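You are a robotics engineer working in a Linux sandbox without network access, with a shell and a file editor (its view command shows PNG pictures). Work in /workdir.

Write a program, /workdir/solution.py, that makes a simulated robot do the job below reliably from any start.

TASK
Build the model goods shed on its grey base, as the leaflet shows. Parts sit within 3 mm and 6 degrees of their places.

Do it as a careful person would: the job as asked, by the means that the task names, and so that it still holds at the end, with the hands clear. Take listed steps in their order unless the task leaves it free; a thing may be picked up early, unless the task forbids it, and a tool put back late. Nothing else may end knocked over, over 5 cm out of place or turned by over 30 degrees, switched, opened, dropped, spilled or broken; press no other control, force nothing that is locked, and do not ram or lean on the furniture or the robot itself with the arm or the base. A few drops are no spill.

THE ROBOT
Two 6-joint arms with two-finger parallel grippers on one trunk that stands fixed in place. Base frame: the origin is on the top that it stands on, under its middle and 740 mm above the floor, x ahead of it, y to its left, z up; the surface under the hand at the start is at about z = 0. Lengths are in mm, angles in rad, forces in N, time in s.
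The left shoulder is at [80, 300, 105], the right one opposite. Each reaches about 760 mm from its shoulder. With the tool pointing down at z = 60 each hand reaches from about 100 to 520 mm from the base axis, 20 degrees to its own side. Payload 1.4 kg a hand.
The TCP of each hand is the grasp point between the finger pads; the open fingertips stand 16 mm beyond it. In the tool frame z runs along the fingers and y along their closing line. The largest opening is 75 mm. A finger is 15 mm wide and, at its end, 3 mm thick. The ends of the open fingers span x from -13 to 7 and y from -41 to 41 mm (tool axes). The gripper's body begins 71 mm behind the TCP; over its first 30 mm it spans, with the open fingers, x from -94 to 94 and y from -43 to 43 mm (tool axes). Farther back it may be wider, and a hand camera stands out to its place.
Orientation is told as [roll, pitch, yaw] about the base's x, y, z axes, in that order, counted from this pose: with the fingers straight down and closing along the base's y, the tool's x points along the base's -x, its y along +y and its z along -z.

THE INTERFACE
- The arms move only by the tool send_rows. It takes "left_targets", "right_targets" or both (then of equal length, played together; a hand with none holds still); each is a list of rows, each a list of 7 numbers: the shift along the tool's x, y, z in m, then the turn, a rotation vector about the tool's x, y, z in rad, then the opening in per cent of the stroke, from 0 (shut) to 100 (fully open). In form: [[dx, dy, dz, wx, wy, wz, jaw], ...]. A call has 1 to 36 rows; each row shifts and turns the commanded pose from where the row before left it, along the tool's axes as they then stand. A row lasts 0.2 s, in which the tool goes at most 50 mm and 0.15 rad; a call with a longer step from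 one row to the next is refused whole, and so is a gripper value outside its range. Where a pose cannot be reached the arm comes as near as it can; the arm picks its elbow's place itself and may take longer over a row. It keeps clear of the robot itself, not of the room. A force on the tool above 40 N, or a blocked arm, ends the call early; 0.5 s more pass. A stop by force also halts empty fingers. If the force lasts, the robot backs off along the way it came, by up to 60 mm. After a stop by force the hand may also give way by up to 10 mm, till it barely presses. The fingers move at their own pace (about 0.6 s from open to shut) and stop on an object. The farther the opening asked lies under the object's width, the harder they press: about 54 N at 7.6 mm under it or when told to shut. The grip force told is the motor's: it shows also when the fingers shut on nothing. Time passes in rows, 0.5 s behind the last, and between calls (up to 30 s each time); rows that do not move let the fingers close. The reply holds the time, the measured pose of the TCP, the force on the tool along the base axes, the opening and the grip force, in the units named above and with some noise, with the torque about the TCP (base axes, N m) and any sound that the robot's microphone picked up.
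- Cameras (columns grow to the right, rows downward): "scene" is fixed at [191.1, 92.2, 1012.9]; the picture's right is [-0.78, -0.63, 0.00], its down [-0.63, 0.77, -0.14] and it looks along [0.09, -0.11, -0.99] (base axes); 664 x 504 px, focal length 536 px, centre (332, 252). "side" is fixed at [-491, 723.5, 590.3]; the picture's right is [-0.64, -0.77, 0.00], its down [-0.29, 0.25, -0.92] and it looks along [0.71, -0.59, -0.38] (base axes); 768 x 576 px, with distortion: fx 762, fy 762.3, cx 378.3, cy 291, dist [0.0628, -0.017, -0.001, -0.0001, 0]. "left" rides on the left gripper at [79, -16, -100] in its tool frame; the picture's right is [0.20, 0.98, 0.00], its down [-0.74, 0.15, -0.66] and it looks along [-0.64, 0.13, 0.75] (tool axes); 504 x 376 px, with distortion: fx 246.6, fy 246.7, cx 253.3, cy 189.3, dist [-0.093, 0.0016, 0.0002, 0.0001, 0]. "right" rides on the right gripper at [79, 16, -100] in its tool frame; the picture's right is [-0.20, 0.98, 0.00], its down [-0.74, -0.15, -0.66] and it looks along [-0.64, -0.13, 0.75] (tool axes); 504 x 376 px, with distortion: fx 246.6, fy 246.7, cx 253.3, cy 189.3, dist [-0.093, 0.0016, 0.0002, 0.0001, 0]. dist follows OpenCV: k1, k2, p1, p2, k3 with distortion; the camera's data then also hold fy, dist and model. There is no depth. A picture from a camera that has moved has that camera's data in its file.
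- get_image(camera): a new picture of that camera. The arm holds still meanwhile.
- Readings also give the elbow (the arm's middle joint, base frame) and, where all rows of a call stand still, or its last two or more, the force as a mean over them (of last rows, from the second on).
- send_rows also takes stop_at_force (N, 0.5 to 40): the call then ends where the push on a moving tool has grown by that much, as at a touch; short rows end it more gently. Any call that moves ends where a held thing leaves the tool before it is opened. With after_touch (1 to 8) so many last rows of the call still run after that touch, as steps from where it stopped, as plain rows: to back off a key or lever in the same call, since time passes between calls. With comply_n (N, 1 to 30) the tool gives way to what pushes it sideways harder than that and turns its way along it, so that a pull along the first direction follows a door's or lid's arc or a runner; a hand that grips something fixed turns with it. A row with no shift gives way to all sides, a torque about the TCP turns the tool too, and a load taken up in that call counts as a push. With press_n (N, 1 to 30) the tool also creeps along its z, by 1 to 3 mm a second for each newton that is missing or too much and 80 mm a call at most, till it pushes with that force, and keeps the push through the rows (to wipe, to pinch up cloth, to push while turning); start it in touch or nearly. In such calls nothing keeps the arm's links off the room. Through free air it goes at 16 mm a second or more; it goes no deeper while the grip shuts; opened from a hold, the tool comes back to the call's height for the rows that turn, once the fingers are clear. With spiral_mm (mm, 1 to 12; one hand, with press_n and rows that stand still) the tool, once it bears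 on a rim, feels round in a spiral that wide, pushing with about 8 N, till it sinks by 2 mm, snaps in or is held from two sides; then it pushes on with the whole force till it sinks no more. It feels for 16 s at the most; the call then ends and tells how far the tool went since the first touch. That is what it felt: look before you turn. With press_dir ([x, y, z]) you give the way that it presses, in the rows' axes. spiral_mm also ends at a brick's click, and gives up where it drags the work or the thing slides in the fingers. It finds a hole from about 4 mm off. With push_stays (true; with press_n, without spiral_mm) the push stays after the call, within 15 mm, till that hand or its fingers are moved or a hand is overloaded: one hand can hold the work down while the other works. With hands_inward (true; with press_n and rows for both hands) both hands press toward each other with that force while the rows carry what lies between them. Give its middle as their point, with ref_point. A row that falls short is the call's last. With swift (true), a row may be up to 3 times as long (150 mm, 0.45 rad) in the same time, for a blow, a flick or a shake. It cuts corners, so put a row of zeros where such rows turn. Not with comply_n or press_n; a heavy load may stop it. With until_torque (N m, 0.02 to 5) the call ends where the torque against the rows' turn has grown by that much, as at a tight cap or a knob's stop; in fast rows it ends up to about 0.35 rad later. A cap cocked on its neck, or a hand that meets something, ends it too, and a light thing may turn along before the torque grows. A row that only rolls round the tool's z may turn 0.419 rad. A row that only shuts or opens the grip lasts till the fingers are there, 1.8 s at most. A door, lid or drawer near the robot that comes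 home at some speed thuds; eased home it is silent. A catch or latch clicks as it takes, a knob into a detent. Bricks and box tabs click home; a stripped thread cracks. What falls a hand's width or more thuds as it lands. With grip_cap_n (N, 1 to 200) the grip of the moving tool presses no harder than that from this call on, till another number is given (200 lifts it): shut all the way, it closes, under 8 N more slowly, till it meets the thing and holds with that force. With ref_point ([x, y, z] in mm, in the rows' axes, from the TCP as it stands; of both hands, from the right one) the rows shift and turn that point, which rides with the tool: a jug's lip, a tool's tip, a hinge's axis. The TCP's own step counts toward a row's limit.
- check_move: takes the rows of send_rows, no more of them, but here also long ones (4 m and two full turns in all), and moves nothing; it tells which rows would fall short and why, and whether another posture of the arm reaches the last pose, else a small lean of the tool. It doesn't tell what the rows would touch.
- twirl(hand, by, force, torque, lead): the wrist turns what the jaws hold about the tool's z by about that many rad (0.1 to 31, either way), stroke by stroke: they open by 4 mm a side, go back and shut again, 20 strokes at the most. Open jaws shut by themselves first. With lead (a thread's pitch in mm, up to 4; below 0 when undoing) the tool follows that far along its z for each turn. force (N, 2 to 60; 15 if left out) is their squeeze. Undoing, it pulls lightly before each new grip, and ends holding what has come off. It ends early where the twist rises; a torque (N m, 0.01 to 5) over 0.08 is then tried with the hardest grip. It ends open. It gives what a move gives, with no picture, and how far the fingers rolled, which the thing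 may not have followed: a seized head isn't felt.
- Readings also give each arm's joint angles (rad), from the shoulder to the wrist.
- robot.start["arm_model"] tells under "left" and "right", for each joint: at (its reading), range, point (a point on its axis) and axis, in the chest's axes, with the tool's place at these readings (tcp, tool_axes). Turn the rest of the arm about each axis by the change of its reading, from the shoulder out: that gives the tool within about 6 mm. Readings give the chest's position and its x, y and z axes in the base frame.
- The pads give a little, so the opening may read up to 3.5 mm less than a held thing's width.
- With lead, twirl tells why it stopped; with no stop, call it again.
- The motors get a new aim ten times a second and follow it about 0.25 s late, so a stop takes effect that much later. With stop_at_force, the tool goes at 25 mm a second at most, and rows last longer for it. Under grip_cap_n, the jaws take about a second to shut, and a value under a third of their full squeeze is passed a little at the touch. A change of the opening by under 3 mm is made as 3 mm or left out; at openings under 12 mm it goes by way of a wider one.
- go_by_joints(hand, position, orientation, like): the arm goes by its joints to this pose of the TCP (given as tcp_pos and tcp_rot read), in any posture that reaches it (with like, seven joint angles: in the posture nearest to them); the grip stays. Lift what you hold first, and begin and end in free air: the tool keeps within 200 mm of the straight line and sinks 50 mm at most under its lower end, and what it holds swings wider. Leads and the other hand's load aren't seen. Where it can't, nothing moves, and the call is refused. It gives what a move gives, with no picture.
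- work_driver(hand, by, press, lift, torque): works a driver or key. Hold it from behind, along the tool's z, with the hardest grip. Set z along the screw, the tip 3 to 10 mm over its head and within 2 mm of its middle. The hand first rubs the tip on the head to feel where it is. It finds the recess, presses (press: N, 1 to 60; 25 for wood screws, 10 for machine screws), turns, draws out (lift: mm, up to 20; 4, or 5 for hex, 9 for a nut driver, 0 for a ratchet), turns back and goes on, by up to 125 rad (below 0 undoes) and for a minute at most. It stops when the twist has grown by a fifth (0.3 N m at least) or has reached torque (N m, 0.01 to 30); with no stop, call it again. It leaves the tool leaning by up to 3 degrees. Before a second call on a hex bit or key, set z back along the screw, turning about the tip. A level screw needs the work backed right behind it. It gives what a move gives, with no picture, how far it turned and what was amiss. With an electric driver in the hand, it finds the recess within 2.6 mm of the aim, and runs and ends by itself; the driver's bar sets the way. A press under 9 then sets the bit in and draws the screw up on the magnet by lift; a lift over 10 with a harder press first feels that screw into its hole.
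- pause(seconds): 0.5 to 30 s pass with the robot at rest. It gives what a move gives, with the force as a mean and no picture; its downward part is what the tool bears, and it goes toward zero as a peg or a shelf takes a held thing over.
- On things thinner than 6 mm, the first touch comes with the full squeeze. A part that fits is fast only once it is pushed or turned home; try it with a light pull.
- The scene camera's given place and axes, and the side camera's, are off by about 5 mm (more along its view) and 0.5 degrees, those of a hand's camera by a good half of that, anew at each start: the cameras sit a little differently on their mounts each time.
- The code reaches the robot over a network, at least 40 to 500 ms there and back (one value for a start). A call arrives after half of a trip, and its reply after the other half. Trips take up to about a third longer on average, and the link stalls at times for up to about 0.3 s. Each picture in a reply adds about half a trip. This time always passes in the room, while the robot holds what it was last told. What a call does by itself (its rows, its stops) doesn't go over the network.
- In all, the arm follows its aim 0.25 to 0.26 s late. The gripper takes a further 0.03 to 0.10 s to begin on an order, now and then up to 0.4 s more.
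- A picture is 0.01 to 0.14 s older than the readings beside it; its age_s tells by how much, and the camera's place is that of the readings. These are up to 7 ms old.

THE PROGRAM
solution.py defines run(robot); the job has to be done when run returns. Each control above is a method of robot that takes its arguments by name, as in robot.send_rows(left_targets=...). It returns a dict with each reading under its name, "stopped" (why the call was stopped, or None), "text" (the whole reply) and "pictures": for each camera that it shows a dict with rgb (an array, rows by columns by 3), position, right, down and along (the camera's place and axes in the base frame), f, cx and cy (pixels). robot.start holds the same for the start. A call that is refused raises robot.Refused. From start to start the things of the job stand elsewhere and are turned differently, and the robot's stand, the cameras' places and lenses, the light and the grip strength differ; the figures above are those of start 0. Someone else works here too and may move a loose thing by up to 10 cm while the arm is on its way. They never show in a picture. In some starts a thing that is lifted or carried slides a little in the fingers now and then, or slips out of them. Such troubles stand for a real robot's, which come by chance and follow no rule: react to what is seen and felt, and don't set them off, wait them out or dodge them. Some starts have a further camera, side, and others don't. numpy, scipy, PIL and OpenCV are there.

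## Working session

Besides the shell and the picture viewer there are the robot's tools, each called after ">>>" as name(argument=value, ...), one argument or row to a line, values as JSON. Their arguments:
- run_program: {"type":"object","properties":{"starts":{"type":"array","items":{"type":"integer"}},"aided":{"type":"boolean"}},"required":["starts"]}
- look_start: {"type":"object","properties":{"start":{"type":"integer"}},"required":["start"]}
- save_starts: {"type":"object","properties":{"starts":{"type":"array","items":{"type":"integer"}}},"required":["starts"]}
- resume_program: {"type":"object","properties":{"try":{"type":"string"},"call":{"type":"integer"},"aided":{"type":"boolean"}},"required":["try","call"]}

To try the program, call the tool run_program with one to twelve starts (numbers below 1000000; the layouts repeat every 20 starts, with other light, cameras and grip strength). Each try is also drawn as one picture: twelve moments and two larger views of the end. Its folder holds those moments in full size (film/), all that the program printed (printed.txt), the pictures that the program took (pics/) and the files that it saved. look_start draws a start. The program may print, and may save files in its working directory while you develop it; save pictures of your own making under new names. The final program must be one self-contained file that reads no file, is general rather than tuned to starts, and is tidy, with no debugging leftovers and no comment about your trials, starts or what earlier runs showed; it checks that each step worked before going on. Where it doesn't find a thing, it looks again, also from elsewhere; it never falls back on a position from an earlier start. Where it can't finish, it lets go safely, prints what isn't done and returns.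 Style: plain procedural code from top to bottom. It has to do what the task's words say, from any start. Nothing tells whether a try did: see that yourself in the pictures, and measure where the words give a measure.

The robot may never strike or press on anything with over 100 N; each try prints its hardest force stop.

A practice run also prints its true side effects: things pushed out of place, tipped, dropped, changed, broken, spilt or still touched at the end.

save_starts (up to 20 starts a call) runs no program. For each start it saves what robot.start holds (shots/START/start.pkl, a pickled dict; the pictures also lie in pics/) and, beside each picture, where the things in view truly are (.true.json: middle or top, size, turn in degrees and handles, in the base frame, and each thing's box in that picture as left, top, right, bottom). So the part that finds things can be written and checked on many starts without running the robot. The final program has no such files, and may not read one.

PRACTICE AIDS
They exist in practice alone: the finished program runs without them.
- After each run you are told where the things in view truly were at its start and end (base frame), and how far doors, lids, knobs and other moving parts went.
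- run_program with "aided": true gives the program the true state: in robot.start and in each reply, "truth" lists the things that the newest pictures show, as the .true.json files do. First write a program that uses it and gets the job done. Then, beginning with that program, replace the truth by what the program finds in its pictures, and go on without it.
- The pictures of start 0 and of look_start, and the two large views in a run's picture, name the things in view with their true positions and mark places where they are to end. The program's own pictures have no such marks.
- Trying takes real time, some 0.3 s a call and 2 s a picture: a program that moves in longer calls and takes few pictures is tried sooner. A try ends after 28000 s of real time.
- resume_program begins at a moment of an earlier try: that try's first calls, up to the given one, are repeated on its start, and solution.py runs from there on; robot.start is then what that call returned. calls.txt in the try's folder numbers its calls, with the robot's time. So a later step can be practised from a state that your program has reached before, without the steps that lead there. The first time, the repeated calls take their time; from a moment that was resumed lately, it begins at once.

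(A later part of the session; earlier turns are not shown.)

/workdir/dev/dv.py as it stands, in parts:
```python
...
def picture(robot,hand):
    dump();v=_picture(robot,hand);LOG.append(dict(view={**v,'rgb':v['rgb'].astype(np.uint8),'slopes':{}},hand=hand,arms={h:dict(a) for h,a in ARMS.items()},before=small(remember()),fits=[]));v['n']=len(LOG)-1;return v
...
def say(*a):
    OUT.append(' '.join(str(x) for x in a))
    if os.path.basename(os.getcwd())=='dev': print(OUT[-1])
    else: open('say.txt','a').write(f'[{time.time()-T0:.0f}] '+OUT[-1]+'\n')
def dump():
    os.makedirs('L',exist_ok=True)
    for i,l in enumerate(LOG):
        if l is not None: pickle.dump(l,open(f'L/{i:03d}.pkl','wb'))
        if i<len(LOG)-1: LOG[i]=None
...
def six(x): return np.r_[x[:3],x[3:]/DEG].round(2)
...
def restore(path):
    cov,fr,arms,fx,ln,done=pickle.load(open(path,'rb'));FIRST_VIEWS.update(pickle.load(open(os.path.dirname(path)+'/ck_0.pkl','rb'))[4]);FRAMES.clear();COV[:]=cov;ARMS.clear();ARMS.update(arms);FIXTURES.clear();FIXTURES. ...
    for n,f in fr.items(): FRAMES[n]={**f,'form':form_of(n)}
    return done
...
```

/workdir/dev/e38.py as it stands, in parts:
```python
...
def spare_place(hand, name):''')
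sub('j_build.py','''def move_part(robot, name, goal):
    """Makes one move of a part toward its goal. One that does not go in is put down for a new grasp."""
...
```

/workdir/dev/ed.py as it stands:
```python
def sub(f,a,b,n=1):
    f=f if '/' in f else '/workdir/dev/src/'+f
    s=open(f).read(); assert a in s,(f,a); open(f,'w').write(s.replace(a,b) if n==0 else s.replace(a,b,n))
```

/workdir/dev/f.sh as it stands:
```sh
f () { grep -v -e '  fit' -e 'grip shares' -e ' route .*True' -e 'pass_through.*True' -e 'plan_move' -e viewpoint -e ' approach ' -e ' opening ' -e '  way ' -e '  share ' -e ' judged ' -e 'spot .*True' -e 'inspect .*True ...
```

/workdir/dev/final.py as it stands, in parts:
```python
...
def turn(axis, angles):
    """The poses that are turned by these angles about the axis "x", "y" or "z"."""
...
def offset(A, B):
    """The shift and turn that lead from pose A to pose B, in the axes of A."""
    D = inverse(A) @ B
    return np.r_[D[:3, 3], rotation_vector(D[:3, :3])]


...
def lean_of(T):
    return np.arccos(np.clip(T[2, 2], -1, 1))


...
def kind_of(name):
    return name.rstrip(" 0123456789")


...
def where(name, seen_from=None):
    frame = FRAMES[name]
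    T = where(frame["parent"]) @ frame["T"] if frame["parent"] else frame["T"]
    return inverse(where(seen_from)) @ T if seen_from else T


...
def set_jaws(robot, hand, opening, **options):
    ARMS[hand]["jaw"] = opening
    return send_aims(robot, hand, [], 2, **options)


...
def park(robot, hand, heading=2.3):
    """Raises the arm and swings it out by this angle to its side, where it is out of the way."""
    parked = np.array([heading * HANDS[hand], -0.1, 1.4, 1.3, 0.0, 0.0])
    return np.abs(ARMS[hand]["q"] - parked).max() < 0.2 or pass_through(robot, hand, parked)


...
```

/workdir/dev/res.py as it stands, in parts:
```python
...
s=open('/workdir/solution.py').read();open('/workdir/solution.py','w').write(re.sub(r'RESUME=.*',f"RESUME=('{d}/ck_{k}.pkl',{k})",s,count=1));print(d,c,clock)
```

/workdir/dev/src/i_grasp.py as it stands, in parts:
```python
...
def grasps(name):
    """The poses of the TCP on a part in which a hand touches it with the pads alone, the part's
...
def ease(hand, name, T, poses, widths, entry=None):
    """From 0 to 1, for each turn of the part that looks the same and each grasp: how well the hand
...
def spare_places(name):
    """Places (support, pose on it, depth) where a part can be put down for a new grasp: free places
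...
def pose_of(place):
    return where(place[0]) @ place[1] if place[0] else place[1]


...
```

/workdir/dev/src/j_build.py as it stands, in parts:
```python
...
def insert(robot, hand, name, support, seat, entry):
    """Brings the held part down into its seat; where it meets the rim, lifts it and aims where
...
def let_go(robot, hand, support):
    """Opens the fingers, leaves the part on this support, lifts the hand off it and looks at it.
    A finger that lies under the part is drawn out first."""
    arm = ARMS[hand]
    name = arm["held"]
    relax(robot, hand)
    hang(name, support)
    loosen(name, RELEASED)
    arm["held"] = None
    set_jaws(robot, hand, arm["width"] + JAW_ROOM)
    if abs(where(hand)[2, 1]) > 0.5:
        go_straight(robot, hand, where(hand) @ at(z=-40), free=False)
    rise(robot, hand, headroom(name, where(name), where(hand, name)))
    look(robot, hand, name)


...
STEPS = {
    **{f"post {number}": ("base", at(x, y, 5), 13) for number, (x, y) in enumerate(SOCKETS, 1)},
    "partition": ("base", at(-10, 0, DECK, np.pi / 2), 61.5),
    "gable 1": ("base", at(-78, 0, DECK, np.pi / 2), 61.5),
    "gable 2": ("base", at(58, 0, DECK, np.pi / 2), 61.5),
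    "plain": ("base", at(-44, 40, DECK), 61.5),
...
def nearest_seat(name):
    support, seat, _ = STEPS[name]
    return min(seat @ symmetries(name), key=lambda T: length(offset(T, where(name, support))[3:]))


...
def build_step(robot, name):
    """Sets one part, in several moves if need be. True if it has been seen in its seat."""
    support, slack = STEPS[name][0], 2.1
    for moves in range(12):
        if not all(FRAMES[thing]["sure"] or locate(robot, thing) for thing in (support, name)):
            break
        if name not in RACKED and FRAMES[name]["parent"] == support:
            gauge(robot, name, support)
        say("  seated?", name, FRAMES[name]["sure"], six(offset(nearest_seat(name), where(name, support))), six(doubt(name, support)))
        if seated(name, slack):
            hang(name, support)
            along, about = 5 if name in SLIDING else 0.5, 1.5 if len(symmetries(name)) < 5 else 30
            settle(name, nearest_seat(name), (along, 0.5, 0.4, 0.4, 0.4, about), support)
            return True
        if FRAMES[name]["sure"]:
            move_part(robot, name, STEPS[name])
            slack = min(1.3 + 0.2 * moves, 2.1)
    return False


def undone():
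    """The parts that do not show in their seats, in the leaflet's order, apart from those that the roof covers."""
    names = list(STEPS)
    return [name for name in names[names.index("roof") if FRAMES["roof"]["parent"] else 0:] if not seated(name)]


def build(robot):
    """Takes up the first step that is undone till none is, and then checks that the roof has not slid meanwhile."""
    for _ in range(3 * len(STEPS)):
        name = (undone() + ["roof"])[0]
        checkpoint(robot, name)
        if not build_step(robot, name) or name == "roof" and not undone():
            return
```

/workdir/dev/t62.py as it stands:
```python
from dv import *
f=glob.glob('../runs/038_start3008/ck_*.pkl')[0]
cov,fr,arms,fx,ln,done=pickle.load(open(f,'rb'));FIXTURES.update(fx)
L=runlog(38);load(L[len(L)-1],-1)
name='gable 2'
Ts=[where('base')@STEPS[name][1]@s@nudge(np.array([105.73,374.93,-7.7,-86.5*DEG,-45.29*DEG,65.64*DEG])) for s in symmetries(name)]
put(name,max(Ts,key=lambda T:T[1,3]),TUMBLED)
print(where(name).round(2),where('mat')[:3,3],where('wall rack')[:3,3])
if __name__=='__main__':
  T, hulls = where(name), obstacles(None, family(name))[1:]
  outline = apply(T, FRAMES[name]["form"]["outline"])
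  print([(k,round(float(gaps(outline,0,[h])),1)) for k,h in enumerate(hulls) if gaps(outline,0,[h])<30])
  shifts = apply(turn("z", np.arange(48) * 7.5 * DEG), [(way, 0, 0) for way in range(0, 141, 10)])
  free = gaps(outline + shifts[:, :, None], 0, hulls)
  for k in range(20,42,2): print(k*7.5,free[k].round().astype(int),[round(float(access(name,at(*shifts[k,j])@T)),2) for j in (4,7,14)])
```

View /workdir/runs/039_start3008/film.png

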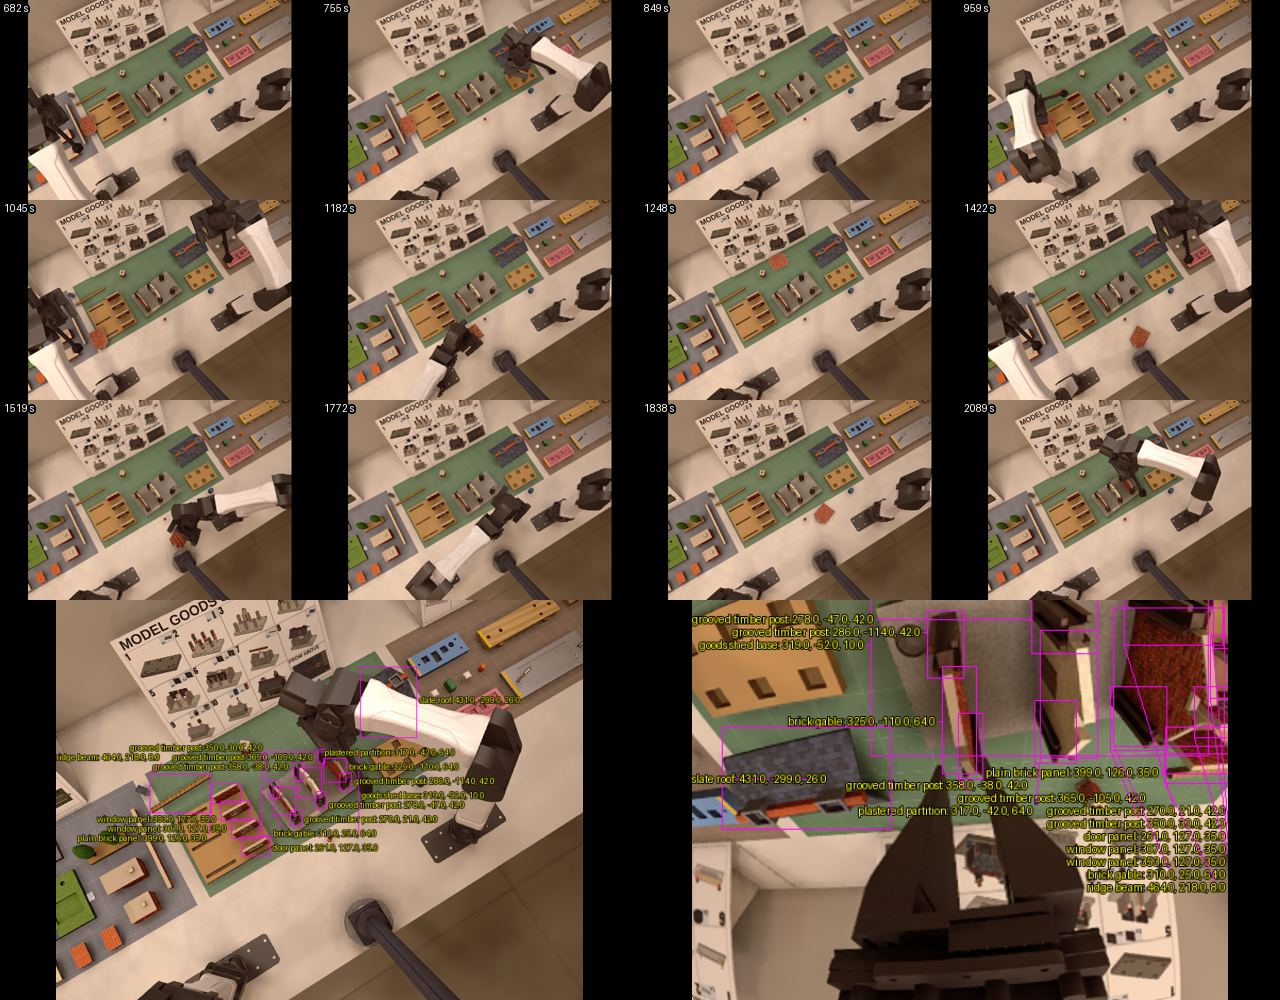

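```bash
cd /workdir; . dev/f.sh; f runs/039_start3008 100 730 170 | grep -v -e 'carry' -e ' grip \[.*\] \[' -e 'spot ' -e 'found ' | cut -c1-140
```

```text
[102] locate barrel -> True 10.9s
[112] locate vent -> True 9.9s
[117] locate pot -> True 5.8s
[118] CHECKPOINT 8 clock 874.9
[189] locate gable 2 -> True 70.3s
[189] seated? gable 2 True [-104.87 -373.26 -4.26 88.6 45.85 63.09] [0.45 0.42 0.38 0.19 0.32 0.49]
[189] DRAG gable 2 0.0 0.3 ('left', ([-115.91, -31.06, 0. ]))
[197] pressed [-1.94 0.53 10.78 0.03 -0.53 -0.08]
[200] dragged [ 36.18 -12.35 5.87 3.55 8.54 -0.17]
[210] inspect gable 2 -> False 8.6s
[249] locate gable 2 -> True 47.6s
[249] seated? gable 2 True [ 28.13 373.27 -4.04 44.99 -87.72 -64.06] [0.6 0.51 0.34 0.36 0.43 0.65]
[249] DRAG gable 2 0.0 0.03 None
[253] STEP gable 2 left 0.0 tilt 20 lean 0 [ 0. 16.91 41.16] 70.8 0.1 None [185.76 17.07 3. ] 90
[275] take left gable 2 -> True 21.6s
[281] seen True [ 1.27 33.6 -0.85 -0.76 -0.97 -0.75] 35.0 [1.69 0.48 1.88] grip [ 0.44 -0.03 0.19 -0.03 0.72 0.11]
[285] seen True [-1.47 9.52 2.65 -0.72 -0.12 -0.4 ] 10.7 [1.66 0.44 1.87] grip [ 0.38 -0.03 0.35 -0.12 0.74 0.14]
[288] lowered, by readings [ 1.88 0.99 2.6 -0.39 -0.04 0.09] 1.6 [0. 0.] 0 missed [-0.24 -1.94]
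[289] seen True [ 1.51 1.35 2.75 -0.44 -0.09 -0.06] 2.1 [1.66 0.44 1.88] grip [ 0.17 -0.06 0.09 -0.26 0.78 0.27]
[289] TAPS gable 2 1
[289] insert left gable 2 -> True 14.2s
[293] seated? gable 2 True [ 138.35 -144.85 -15.8 89.24 1.05 0.69] [0.29 0.3 0.28 0.16 0.16 0.24]
[298] STEP gable 2 left 0.01 tilt 39 lean 0 [ 0. 13.79 66.57] 70.8 0.27 None [493.09 -26.31 0. ] 0
[320] take left gable 2 -> True 22.3s
[330] NOTE dropped gable 2 [496.24 -24.48 33.25] stopped in row 9 (left hand): the held thing left the tool; the commanded pose is now the m
[332] seen False [ 2.86 2.25 33.25 -0.17 -0.42 0.06] 33.5 [2.24 2.17 1.43] grip [-0.76 0. 0.56 -0. 0.1 -0. ]
[332] insert left gable 2 -> False 11.6s
[366] locate gable 2 -> True 34.3s
[366] seated? gable 2 True [189.28 70.39 -15.91 89.22 -7.93 -7.25] [0.7 0.45 0.35 0.26 0.45 0.69]
[371] STEP gable 2 right 0.01 tilt -29 lean 0 [ 0. 12.99 62.5 ] 70.8 0.24 None [186.16 75.33 0. ] 0
[395] take right gable 2 -> False 23.2s
[399] locate gable 2 -> True 4.8s
[399] seated? gable 2 True [188.45 69. -15.9 91.44 -7.23 -6.7 ] [0.4 1.05 0.32 0.9 0.28 1.38]
[405] STEP gable 2 right 0.0 tilt 32 lean 0 [ 0. 15.59 64. ] 70.8 0.17 None [133.56 -73.1 0. ] 0
[438] take right gable 2 -> True 32.9s
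[451] NOTE slid [0.26 0.48 0.45 0.39 0.36 0.38] [-7.16 -0.09 0.02 0.03 4.14 -0.22]
[451] seen True [ 1.19 -0.23 30.45 -4.15 0.09 0.3 ] 30.7 [1.34 2.18 1.26] grip [-4.63 -0.08 2.79 0.02 4.33 -0.22]
[455] seen True [ 0.37 -0.33 12.5 -0.28 -0.31 -0.12] 12.7 [1.32 2.17 1.03] grip [-4.32 -0.06 2.04 -0. 4.46 -0.22]
[459] lowered, by readings [ 2.06 -0.12 -1.41 0.04 -0.23 0.07] -1.3 [0. 0.] 0 missed [ 0.17 -0.23]
[460] seen True [ 2.22 -0.14 -0.77 -0.01 -0.14 0.09] -0.7 [1.32 2.17 0.98] grip [-4.12 -0.05 1.63 -0.03 4.52 -0.21]
[460] TAPS gable 2 1
[460] insert right gable 2 -> True 22.1s
[475] inspect gable 2 -> False 10.1s
[519] locate gable 2 -> True 54.3s
[519] seated? gable 2 True [-203.75 58.76 -14.91 -88.21 -18.98 18.54] [0.28 0.45 0.26 0.28 0.2 0.37]
[524] STEP gable 2 right 0.0 tilt 40 lean 0 [ -0. -13.79 23.43] 70.8 0.27 None [191.86 111.66 3. ] 90
[553] take right gable 2 -> True 29.4s
[561] seen True [ -3.44 -34.41 -3.76 -0.97 -0.09 -0.04] 34.4 [1.16 0.52 1.4 ] grip [-0.26 -0.02 -0.71 0.04 0. 0.02]
[564] seen True [ -1.22 -13.28 -1.25 -0.64 0.2 0.14] 13.4 [1.15 0.44 1.38] grip [-0.27 -0.02 -0.69 0.07 0. 0.04]
[568] lowered, by readings [-0.53 -0.85 0.72 0.17 0.01 0.21] 1.2 [0. 0.] 0 missed [-0.58 1.17]
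[569] seen True [-0.5 -0.67 0.81 0.33 -0.05 0.22] 1.2 [1.18 0.46 1.36] grip [-0.29 -0.02 -0.62 0.09 -0.1 0.02]
[569] TAPS gable 2 1
[569] insert right gable 2 -> True 15.9s
[573] seated? gable 2 True [-124.12 237.26 -14.24 -89.88 5.81 -5.67] [0.41 0.39 0.46 0.18 0.25 0.24]
[578] STEP gable 2 left 0.01 tilt -40 lean 0 [ -0. -11.49 44.64] 70.8 0.29 None [ 135.16 -130. 0. ] 0
[609] take left gable 2 -> False 31.8s
[616] locate gable 2 -> True 6.2s
[616] seated? gable 2 True [-126.21 236.41 -14.31 -89.57 5.04 -5.83] [0.33 0.62 0.25 0.45 0.21 0.4 ]
[620] STEP gable 2 left 0.01 tilt 40 lean 0 [ -0. -13.79 46.57] 70.8 0.27 None [136.73 66.88 0. ] 0
[646] take left gable 2 -> False 26.3s
[661] locate gable 2 -> True 15.2s
[661] seated? gable 2 True [-126.08 236.35 -14.45 -88.59 6.25 -4.59] [0.27 0.66 0.26 0.42 0.21 0.55]
[667] STEP gable 2 left 0.0 tilt -39 lean 0 [ -0. -11.49 64.64] 70.8 0.29 None [ 203.75 -139.76 0. ] 0
[699] rise cut 97 4 11 -6.5
[701] take left gable 2 -> True 34.1s
[714] seen True [-8.99 -3.84 15.48 -1.78 0.05 -0.83] 15.6 [1.36 1.47 0.39] grip [ 0.57 0. 2.02 0.12 0.32 -0.03]
[717] seen True [ 2.26 -1.96 9.81 -0.22 -0. -0.45] 9.8 [1.35 1.49 0.38] grip [ 0.69 -0.01 2.17 0.21 0.33 -0.03]
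[723] lowered, by readings [ 3.07 5.01 0.74 1.15 -0.13 -0.62] 0.9 [0. 0.] 0 missed [ 1. -1.63]
[724] seen True [ 3.29 5.01 1.74 1.27 -0.27 -0.66] 2.0 [1.37 1.5 0.39] grip [ 0.76 -0.01 2.21 0.26 0.37 -0.04]
[724] TAPS gable 2 1
[724] insert left gable 2 -> True 22.9s
```

```bash
cd /workdir; awk -F'[][]' '($2>=455 && $2<=470) || ($2>=714 && $2<=730) || ($2>=898 && $2<=910)' runs/039_start3008/say.txt | sed 's/  */ /g; s/array//g' | cut -c1-170 | grep -v 'grip shares'
```

```text
[455] fit 62 {'gable 2': (101, 0.77)} 0.1s
[455] fit 62 {'gable 2': (101, 0.73)} 0.1s
[455] fit 62 {'gable 2': (99, 0.77)} 0.1s
[455] fit 62 {'gable 2': (99, 0.78)} 0.1s
[455] fit 62 {'gable 2': (99, 0.79)} 0.1s
[455] fit 62 {'wall rack': (51, 0.96), 'post 1': (8, 1.0), 'post 3': (14, 1.0), 'post 5': (6, 1.0), 'door': (25, 0.92), 'base': (108, 0.99), 'pot': (35, 0.91)} 0.2s
[455] seen True [ 0.37 -0.33 12.5 -0.28 -0.31 -0.12] 12.7 [1.32 2.17 1.03] grip [-4.32 -0.06 2.04 -0. 4.46 -0.22]
[459] lowered, by readings [ 2.06 -0.12 -1.41 0.04 -0.23 0.07] -1.3 [0. 0.] 0 missed [ 0.17 -0.23]
[460] fit 63 {'gable 2': (69, 0.7)} 0.1s
[460] fit 63 {'gable 2': (94, 0.71)} 0.1s
[460] fit 63 {'wall rack': (39, 0.95), 'post 1': (1, 1.0), 'post 3': (3, 1.0), 'post 5': (1, 0.0), 'door': (8, 0.88), 'base': (110, 1.0), 'pot': (42, 0.93)} 0.2s
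[460] seen True [ 2.22 -0.14 -0.77 -0.01 -0.14 0.09] -0.7 [1.32 2.17 0.98] grip [-4.12 -0.05 1.63 -0.03 4.52 -0.21]
[460] TAPS gable 2 1
[460] insert right gable 2 -> True 22.1s
[464] fit 64 {'wall rack': (107, 0.77), 'post 1': (40, 0.97), 'post 3': (36, 0.89), 'door': (44, 0.8), 'partition': (5, 0.8), 'gable 1': (8, 1.0), 'base': (83, 0.99), 'po
[464] fit 64 {'gable 2': (11, 0.18)} 0.0s
[464] fit 64 {'gable 2': (11, 0.18)} 0.1s
[464] share gable 2 0.0
[464] spot gable 2 -> False 0.1s
[465] viewpoint -> right 0.2s
[465] way None [29. 19.] -0.4 0
[465] route right -> True 0.0s
[468] pass_through right -> True 3.6s
[469] fit 65 {'post rack': (256, 0.81), 'wall rack': (24, 0.96), 'post 1': (16, 1.0), 'post 3': (28, 1.0), 'post 4': (2, 1.0), 'door': (2, 0.5), 'gable 1': (10, 1.0), 'ba
[469] fit 65 {'gable 2': (57, 0.37)} 0.1s
[469] fit 65 {'gable 2': (65, 0.34)} 0.1s
[469] share gable 2 0.34
[469] spot gable 2 -> False 0.1s
[470] viewpoint -> right 0.2s
[470] way None [20. 18.] 0.1 0
[470] route right -> True 0.1s
[714] fit 102 {'post rack': (21, 0.81), 'post 3': (43, 1.0), 'post 5': (43, 0.91), 'post 6': (63, 1.0), 'partition': (8, 1.0), 'base': (147, 1.0), 'roof': (52, 0.75)} 0.3
[714] seen True [-8.99 -3.84 15.48 -1.78 0.05 -0.83] 15.6 [1.36 1.47 0.39] grip [ 0.57 0. 2.02 0.12 0.32 -0.03]
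[717] fit 103 {'gable 2': (200, 0.65)} 0.1s
[717] fit 103 {'gable 2': (193, 0.55)} 0.1s
[717] fit 103 {'gable 2': (192, 0.55)} 0.1s
[717] fit 103 {'gable 2': (195, 0.55)} 0.1s
[717] fit 103 {'gable 2': (193, 0.55)} 0.1s
[717] fit 103 {'post rack': (24, 1.0), 'post 3': (44, 1.0), 'post 5': (44, 0.84), 'post 6': (56, 0.98), 'base': (143, 0.98), 'roof': (64, 0.84)} 0.2s
[717] seen True [ 2.26 -1.96 9.81 -0.22 -0. -0.45] 9.8 [1.35 1.49 0.38] grip [ 0.69 -0.01 2.17 0.21 0.33 -0.03]
[723] lowered, by readings [ 3.07 5.01 0.74 1.15 -0.13 -0.62] 0.9 [0. 0.] 0 missed [ 1. -1.63]
[723] fit 104 {'gable 2': (198, 0.64)} 0.1s
[724] fit 104 {'gable 2': (153, 0.27)} 0.1s
[724] fit 104 {'post rack': (28, 0.93), 'post 3': (10, 1.0), 'post 5': (44, 0.8), 'post 6': (48, 0.94), 'base': (127, 0.99), 'roof': (71, 0.86)} 0.2s
[724] seen True [ 3.29 5.01 1.74 1.27 -0.27 -0.66] 2.0 [1.37 1.5 0.39] grip [ 0.76 -0.01 2.21 0.26 0.37 -0.04]
[724] TAPS gable 2 1
[724] insert left gable 2 -> True 22.9s
[729] fit 105 {'post rack': (57, 1.0), 'post 5': (80, 0.9), 'post 6': (53, 0.81), 'base': (132, 0.99), 'roof': (92, 0.79)} 0.3s
[729] fit 105 {'gable 2': (172, 0.04)} 0.1s
[729] fit 105 {'gable 2': (164, 0.05)} 0.1s
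[729] share gable 2 0.05
[729] spot gable 2 -> False 0.1s
[729] viewpoint -> left 0.2s
[730] way None [ 8. 26.] 0.1 0
[730] route left -> True 0.1s
[898] fit 130 {'gable 2': (62, 0.79)} 0.1s
[898] fit 130 {'gable 2': (63, 0.79)} 0.1s
[898] fit 130 {'gable 2': (61, 0.82)} 0.1s
[898] fit 130 {'gable 2': (61, 0.85)} 0.1s
[898] fit 130 {'gable 2': (58, 0.86)} 0.1s
[898] fit 130 {'wall rack': (40, 1.0), 'post 1': (75, 0.91), 'post 3': (55, 1.0), 'door': (7, 1.0), 'partition': (22, 0.45), 'gable 1': (31, 0.87), 'base': (131, 1.0), 'p
[898] seen True [ 0.43 -1.36 12.32 -0.5 -0.09 -0.06] 12.4 [1.08 1.15 0.71] grip [ 0.68 0.04 -0.99 0.03 0.12 -0.05]
[903] lowered, by readings [-0.68 1.42 1.19 0.53 0.15 -0.24] 1.3 [0. 0.] 0 missed [ 1. -0.82]
[904] fit 131 {'gable 2': (60, 0.8)} 0.1s
[904] fit 131 {'gable 2': (60, 0.8)} 0.1s
[904] fit 131 {'gable 2': (60, 0.85)} 0.1s
[904] fit 131 {'wall rack': (38, 1.0), 'post 1': (66, 0.95), 'post 3': (51, 1.0), 'door': (16, 0.81), 'partition': (15, 0.33), 'gable 1': (17, 1.0), 'base': (133, 0.99), 
[904] seen True [-0.8 1.42 0.99 0.55 0.14 -0.17] 1.1 [1.08 1.15 0.74] grip [ 0.66 0.05 -1.03 0.05 0.11 -0.07]
[904] TAPS gable 2 1
[904] insert left gable 2 -> True 23.5s
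[909] fit 132 {'wall rack': (26, 0.81), 'post 1': (59, 0.93), 'post 2': (19, 1.0), 'post 3': (74, 1.0), 'post 4': (16, 1.0), 'post 5': (32, 1.0), 'post 6': (6, 1.0), 'win
[909] fit 132 {'gable 2': (30, 0.97)} 0.1s
[910] fit 132 {'gable 2': (28, 1.0)} 0.0s
[910] share gable 2 1.0
[910] spot gable 2 -> True 0.1s
[910] seated? gable 2 True [ 149.94 -192.62 -17.2 0.38 0.14 -23.46] [0.51 0.31 1.28 0.26 0.4 0.43]
[910] STEP gable 2 right 0.99 tilt 10 lean 0 [ 0. 0. 66.] 5.5 1.0 base [58. 0. 18.] 0
[910] plan_move gable 2 -> True 0.1s
```

```bash
cd /workdir/dev; cat > t64.py <<'EOF'
from t62 import *
for name,seated_ in (('gable 2',()),):
  poses,widths,firm=grasps(name)
  T=at(190,50,3)@turn('x',90*DEG)
  put(name,T,TUMBLED)
  for yaw in (0,90,180,270):
    T=at(190,50,2.8,yaw*DEG)@turn('x',90*DEG)@at(z=-40)
    put(name,T,TUMBLED)
    here=np.array([ease(h,name,T,poses,widths) for h in HANDS]).max(1)
    ok=here.max(0)>0.02
    print(yaw,'take',ok.sum(),(here*firm).max(1).round(2))
    if yaw==0:
      for k in np.flatnonzero(ok): print('   ',poses[k][:3,3].round(),poses[k][:3,2].round(2),firm[k].round(2),here[:,k].round(2))
    for pl in spare_places(name)[:6]:
      e=np.array([ease(h,name,pose_of(pl),poses,widths,pl[2]) for h in HANDS]).max(1)
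      print('  ',pl[0],pose_of(pl)[:3,3].round(),(e*ok).max(1).round(2),(e*here*firm).max(1).round(3))
EOF
OMP_NUM_THREADS=1 python t64.py
```

```text
[[  0.23  -0.05  -0.97 402.82]
 [  0.94  -0.25   0.23 278.65]
 [ -0.26  -0.97  -0.01  10.41]
 [  0.     0.     0.     1.  ]] [397.35 -45.73   0.25] [344.72 179.08   0.36]
0 take 70 [0.21 0.21]
    [ -0. -12.  33.] [0.   0.98 0.17] 0.44 [0.1 0. ]
    [ -0. -12.  35.] [ 0.  1. -0.] 0.41 [0.34 0.  ]
    [ -0. -12.  37.] [ 0.    0.98 -0.17] 0.41 [0.21 0.  ]
    [ -0. -11.  39.] [ 0.    0.94 -0.34] 0.41 [0.08 0.  ]
    [ 0. 12. 37.] [-0.   -0.98 -0.17] 0.44 [0.  0.1]
    [ 0. 12. 35.] [-0. -1. -0.] 0.41 [0.   0.34]
    [ 0. 12. 33.] [-0.   -0.98  0.17] 0.41 [0.   0.21]
    [ -0. -11.  25.] [0.   0.77 0.64] 0.4 [0.08 0.  ]
    [ -0. -13.  28.] [0.   0.87 0.5 ] 0.35 [0.3 0. ]
    [ -0. -14.  30.] [0.   0.94 0.34] 0.29 [0.51 0.  ]
    [ -0. -15.  32.] [0.   0.98 0.17] 0.29 [0.71 0.  ]
    [ -0. -15.  35.] [ 0.  1. -0.] 0.24 [0.79 0.  ]
    [ -0. -15.  38.] [ 0.    0.98 -0.17] 0.24 [0.72 0.  ]
    [ -0. -14.  40.] [ 0.    0.94 -0.34] 0.24 [0.59 0.  ]
    [ 0. 11. 45.] [-0.   -0.77 -0.64] 0.4 [0.   0.08]
    [ 0. 13. 42.] [-0.   -0.87 -0.5 ] 0.35 [0.  0.3]
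    [ 0. 14. 40.] [-0.   -0.94 -0.34] 0.29 [0.   0.51]
    [ 0. 15. 38.] [-0.   -0.98 -0.17] 0.29 [0.   0.71]
    [ 0. 15. 35.] [-0. -1. -0.] 0.24 [0.   0.79]
    [ 0. 15. 32.] [-0.   -0.98  0.17] 0.24 [0.   0.72]
    [ -0. -12.  21.] [0.   0.64 0.77] 0.35 [0.05 0.  ]
    [ -0. -14.  23.] [0.   0.77 0.64] 0.27 [0.42 0.  ]
    [ -0. -16.  26.] [0.   0.87 0.5 ] 0.17 [0.64 0.  ]
    [ -0. -17.  29.] [0.   0.94 0.34] 0.1 [0.8 0. ]
    [ -0. -18.  32.] [0.   0.98 0.17] 0.0 [0.92 0.  ]
    [ -0. -18.  35.] [ 0.  1. -0.] 0.0 [0.98 0.  ]
    [ -0. -18.  38.] [ 0.    0.98 -0.17] 0.0 [0.89 0.  ]
    [ -0. -17.  41.] [ 0.    0.94 -0.34] 0.0 [0.75 0.  ]
    [ 0. 12. 49.] [-0.   -0.64 -0.77] 0.35 [0.   0.05]
    [ 0. 14. 47.] [-0.   -0.77 -0.64] 0.27 [0.   0.42]
    [ 0. 16. 44.] [-0.   -0.87 -0.5 ] 0.17 [0.   0.64]
    [ 0. 17. 41.] [-0.   -0.94 -0.34] 0.1 [0.  0.8]
    [ 0. 18. 38.] [-0.   -0.98 -0.17] 0.0 [0.   0.92]
    [ 0. 18. 35.] [-0. -1. -0.] 0.0 [0.   0.98]
    [ 0. 18. 32.] [-0.   -0.98  0.17] 0.0 [0.   0.89]
    [ -0. -12.  53.] [0.   0.98 0.17] 0.44 [0.1 0. ]
    [ -0. -12.  55.] [ 0.  1. -0.] 0.41 [0.34 0.  ]
    [ -0. -12.  57.] [ 0.    0.98 -0.17] 0.41 [0.19 0.  ]
    [ -0. -11.  59.] [ 0.    0.94 -0.34] 0.41 [0.08 0.  ]
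    [ 0. 12. 57.] [-0.   -0.98 -0.17] 0.44 [0.  0.1]
    [ 0. 12. 55.] [-0. -1. -0.] 0.41 [0.   0.34]
    [ 0. 12. 53.] [-0.   -0.98  0.17] 0.41 [0.   0.21]
    [ -0. -11.  45.] [0.   0.77 0.64] 0.4 [0.08 0.  ]
    [ -0. -13.  48.] [0.   0.87 0.5 ] 0.35 [0.3 0. ]
    [ -0. -14.  50.] [0.   0.94 0.34] 0.29 [0.51 0.  ]
    [ -0. -15.  52.] [0.   0.98 0.17] 0.29 [0.71 0.  ]
    [ -0. -15.  55.] [ 0.  1. -0.] 0.24 [0.79 0.  ]
    [ -0. -15.  58.] [ 0.    0.98 -0.17] 0.24 [0.72 0.  ]
    [ -0. -14.  60.] [ 0.    0.94 -0.34] 0.24 [0.5 0. ]
    [ 0. 11. 65.] [-0.   -0.77 -0.64] 0.4 [0.   0.08]
    [ 0. 13. 62.] [-0.   -0.87 -0.5 ] 0.35 [0.  0.3]
    [ 0. 14. 60.] [-0.   -0.94 -0.34] 0.29 [0.   0.51]
    [ 0. 15. 58.] [-0.   -0.98 -0.17] 0.29 [0.   0.71]
    [ 0. 15. 55.] [-0. -1. -0.] 0.24 [0.   0.79]
    [ 0. 15. 52.] [-0.   -0.98  0.17] 0.24 [0.   0.72]
    [ -0. -12.  41.] [0.   0.64 0.77] 0.35 [0.05 0.  ]
    [ -0. -14.  43.] [0.   0.77 0.64] 0.27 [0.42 0.  ]
    [ -0. -16.  46.] [0.   0.87 0.5 ] 0.17 [0.64 0.  ]
    [ -0. -17.  49.] [0.   0.94 0.34] 0.1 [0.8 0. ]
    [ -0. -18.  52.] [0.   0.98 0.17] 0.0 [0.92 0.  ]
    [ -0. -18.  55.] [ 0.  1. -0.] 0.0 [0.98 0.  ]
    [ -0. -18.  58.] [ 0.    0.98 -0.17] 0.0 [0.89 0.  ]
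    [ -0. -17.  61.] [ 0.    0.94 -0.34] 0.0 [0.67 0.  ]
    [ 0. 12. 69.] [-0.   -0.64 -0.77] 0.35 [0.   0.05]
    [ 0. 14. 67.] [-0.   -0.77 -0.64] 0.27 [0.   0.42]
    [ 0. 16. 64.] [-0.   -0.87 -0.5 ] 0.17 [0.   0.64]
    [ 0. 17. 61.] [-0.   -0.94 -0.34] 0.1 [0.  0.8]
    [ 0. 18. 58.] [-0.   -0.98 -0.17] 0.0 [0.   0.92]
    [ 0. 18. 55.] [-0. -1. -0.] 0.0 [0.   0.98]
    [ 0. 18. 52.] [-0.   -0.98  0.17] 0.0 [0.   0.89]
   wall rack [276. 221.   4.] [0. 0.] [0. 0.]
   wall rack [345. 221.   4.] [0.   0.03] [0. 0.]
   wall rack [414. 221.   4.] [0. 0.] [0. 0.]
   None [158. 350.   0.] [0. 0.] [0. 0.]
   None [183. 134.   0.] [0. 0.] [0. 0.]
   None [ 468. -127.    0.] [0. 0.] [0. 0.]
90 take 21 [0.19 0.19]
   wall rack [276. 221.   4.] [0. 0.] [0. 0.]
   wall rack [345. 221.   4.] [0. 0.] [0. 0.]
   wall rack [414. 221.   4.] [0. 0.] [0. 0.]
   None [178. 173.   0.] [0. 0.] [0. 0.]
   None [172. 337.   0.] [0. 0.] [0. 0.]
   None [187. 109.   0.] [0. 0.] [0. 0.]
180 take 72 [0.21 0.21]
   wall rack [276. 221.   4.] [0. 0.] [0. 0.]
   wall rack [345. 221.   4.] [0.   0.03] [0. 0.]
   wall rack [414. 221.   4.] [0. 0.] [0. 0.]
   None [189. 271.   0.] [0.3 0. ] [0.01 0.  ]
   None [ 168. -382.    0.] [0.   0.01] [0. 0.]
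   None [458. -18.   0.] [0. 0.] [0. 0.]
270 take 22 [0.21 0.19]
   wall rack [276. 221.   4.] [0. 0.] [0. 0.]
   wall rack [345. 221.   4.] [0. 0.] [0. 0.]
   wall rack [414. 221.   4.] [0. 0.] [0. 0.]
   None [ 214. -116.    0.] [0. 0.] [0. 0.]
   None [186. -98.   0.] [0. 0.] [0. 0.]
   None [168. 244.   0.] [0. 0.] [0. 0.]
```

```bash
cd /workdir/dev; cat > /tmp/e1.py <<'EOF'
from ed import sub
sub('j_build.py','for moves in range(12):','for moves in range(24):')
sub('j_build.py','''    set_jaws(robot, hand, arm["width"] + JAW_ROOM)
    if abs(where(hand)[2, 1]) > 0.5:''','''    set_jaws(robot, hand, arm["width"] + JAW_ROOM)
    if not support and name in RACK_SLOTS and lean_of(where(name)) < 0.5: say("NOTE stood", name, hand, picture(robot, hand)["n"])
    if abs(where(hand)[2, 1]) > 0.5:''')
EOF
PYTHONPATH=. python /tmp/e1.py
cat > main_drop.py <<'EOF'
import sys; sys.path.insert(0,'/workdir/dev')
from dv import *
import dv
RESUME=None
NDROPS=3
ARMED=[]
class Dropper:
    """opens the jaws once on the way"""
    def __init__(s,r): s.r=r;s.rng=np.random.default_rng(int(os.getcwd().split('start')[-1]))
    def __getattr__(s,k): return getattr(s.r,k)
    def send_rows(s,**k):
        for h in HANDS:
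            rows=k.get(h+'_targets')
            if rows and ARMS[h]['held'] in ARMED and len(rows)>=12 and sys._getframe(3).f_code.co_name=='pass_through':
                    ARMED.remove(ARMS[h]['held']);j=int(s.rng.integers(1,max(len(rows)-6,2)));rows=rows[:j+2];say('NOTE DROP TEST',ARMS[h]['held'],j)
                    for r in rows[j:]: r[6]=min(100,(ARMS[h]['width']+14)/.75)
                    r=s.r.send_rows(**{h+'_targets':rows+[[0]*6+[rows[-1][6]]]*2+[[0]*7]*5});r['stopped']='test';return r
        return s.r.send_rows(**k)
def run(robot):
  robot=Dropper(robot);names=list(STEPS)
  p=np.array([{'post':.3,'roof':4,'beam':2,'window':.7,'gable':1}.get(kind_of(n),1) for n in names])
  ARMED[:]=[str(n) for n in robot.rng.choice(names,NDROPS,replace=False,p=p/p.sum())];say('NOTE will drop',ARMED)
  try:
    if RESUME: ARMED.clear();restore(RESUME[0]);build(robot);[park(robot,h) for h in HANDS];print(undone())
    else: dv.run(robot)
    picture(robot,'scene')
    for n in ('chimney','vent','barrel','pot'):
        if FRAMES[n]['sure']: say('END',n,six(offset(nearest_seat(n),where(n,STEPS[n][0]))))
  finally: dump()
EOF
sed -n 70,200p dv.py; cat res.py; cp main_drop.py ../solution.py; df -h /workdir | tail -1; du -sh ../runs
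```

```text
    return im
def six(x): return np.r_[x[:3],x[3:]/DEG].round(2)
def begin(robot,layout):
    enter_arms(robot.start);enter_fixtures(robot.start['pictures']['scene']['position']);aided_map(truth_of(layout))
    for h in HANDS:
        confirm(make_view(h+' camera',robot.start['pictures'][h]),[f'{h} finger -1',f'{h} finger 1'],0.3);set_aim(robot,h)
        say(h,'mount',six(offset(ARMS[h]['mount'],FRAMES[h+' camera']['T'])))
def report(layout):
    tr={KIND[t['name']]:t for t in truth_of(layout)};P=np.array(truth_of(layout)[1]['centre'][:2])+(25,-48)
    d=where('post rack')[:2,3]-P
    say('rack off',d.round(1),round(yaw_of(where('post rack'))/DEG,1),'wall',(where('wall rack','post rack')[:2,3]).round(1),'mat',where('mat','post rack')[:2,3].round(1),'leaflet',(where('leaflet')[:2,3]-where('mat')[:2,3]).round())
    W=at(*P)@inverse(where('post rack'))
    for n in('base','roof','beam'):
        T=W@where(n);say(' ',n,FRAMES[n]['sure'],(T[:2,3]-tr[n]['centre'][:2]).round(1),round(T[2,3],1),round((yaw_of(T)/DEG-tr[n]['yaw']+180)%360-180,1))
    say(' ',*[f"{n} {FRAMES[n]['sure']} {(W@where(n))[:3,3].round()} {yaw_of(where(n))/DEG:.0f}" for n in('chimney','barrel','vent','pot')])
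def layout_here(): return int(os.getcwd().split('start')[-1])%20
def wrap(name,show=lambda r:r):
    f=globals()[name]
    def g(*a,**k):
        t=time.time();r=f(*a,**k);say(name,*[x for x in a if isinstance(x,str)],'->',show(r),f'{time.time()-t:.1f}s');return r
    globals()[name]=g
wrap('seek');wrap('spot');wrap('inspect');wrap('locate');wrap('pass_through');wrap('route',lambda r:r is not None);wrap('viewpoint',lambda r:r and r[0])
SEEN=set()
def checkpoint(robot,name,done=()):
    """state for resume_program: the number of the last call is in calls.txt at this clock"""
    if name in SEEN: say('NOTE recheck',name,FRAMES[name]['sure'],six(offset(nearest_seat(name),where(name,STEPS[name][0]))));return
    SEEN.add(name)
    tag=list(STEPS).index(name) if name in STEPS else name
    r=robot.pause(seconds=0.5);say('CHECKPOINT',tag,'clock',r['clock'])
    [v.update(slopes={}) for v in FIRST_VIEWS.values()];pickle.dump((remember()[0],{n:{k:v for k,v in f.items() if k not in('form',)} for n,f in FRAMES.items()},ARMS,FIXTURES,FIRST_VIEWS if tag==0 else {},set(done)),open(f'ck_{tag}.pkl','wb'))
def restore(path):
    cov,fr,arms,fx,ln,done=pickle.load(open(path,'rb'));FIRST_VIEWS.update(pickle.load(open(os.path.dirname(path)+'/ck_0.pkl','rb'))[4]);FRAMES.clear();COV[:]=cov;ARMS.clear();ARMS.update(arms);FIXTURES.clear();FIXTURES.update(fx)
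    for n,f in fr.items(): FRAMES[n]={**f,'form':form_of(n)}
    return done
wrap('gauge');wrap('take');wrap('insert');wrap('build_step');wrap('plan_move',lambda r:r is not None)
def closeups(L,items,name,z=10,r=32,s=6,cols=6,names=None,out='a'):
    """items: picture numbers or (number, fit index); a plain and an overlaid crop round a thing"""
    ims=[];lab=[]
    for it in items:
        i,k=it if isinstance(it,tuple) else (it,-1)
        v=load(L[i],k);p=project(v,apply(where(name,v['camera']),[(0,0,z)]))[0].astype(int).clip(r,v['size']-r);c=(p[0]-r,p[0]+r,p[1]-r,p[1]+r)
        ims+=[overlay(v,[],s,c),overlay(v,names or [name],s,c)];lab+=[it]*2
    sheet(ims,cols,f'/workdir/v/{out}.png',1,lab)
def pics(n,st,t0,t1):
    import re
    return sorted({int(m[2]) for l in open(rundir(n,st)+'/say.txt') if (m:=re.match(r'\[(\d+)\]   fit (\d+)',l)) and t0<=int(m[1])<=t1})
"""python res.py RUN K [START]: sets solution.py to resume there and prints the call"""
import sys,glob,re
d=sorted(glob.glob(f'/workdir/runs/{int(sys.argv[1]):03d}_*'+(sys.argv[3] if len(sys.argv)>3 else '')))[0];k=sys.argv[2]
clock=re.findall(rf'CHECKPOINT {k} clock ([\d.]+)',open(d+'/say.txt').read())[-1]
calls=[l.split() for l in open(d+'/calls.txt') if 'pause' in l];c=min(calls,key=lambda l:abs(float(l[1])-float(clock)))
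s=open('/workdir/solution.py').read();open('/workdir/solution.py','w').write(re.sub(r'RESUME=.*',f"RESUME=('{d}/ck_{k}.pkl',{k})",s,count=1));print(d,c,clock)
/dev/vda        252G   12G   70G  15% /
9.8G	../runs
```

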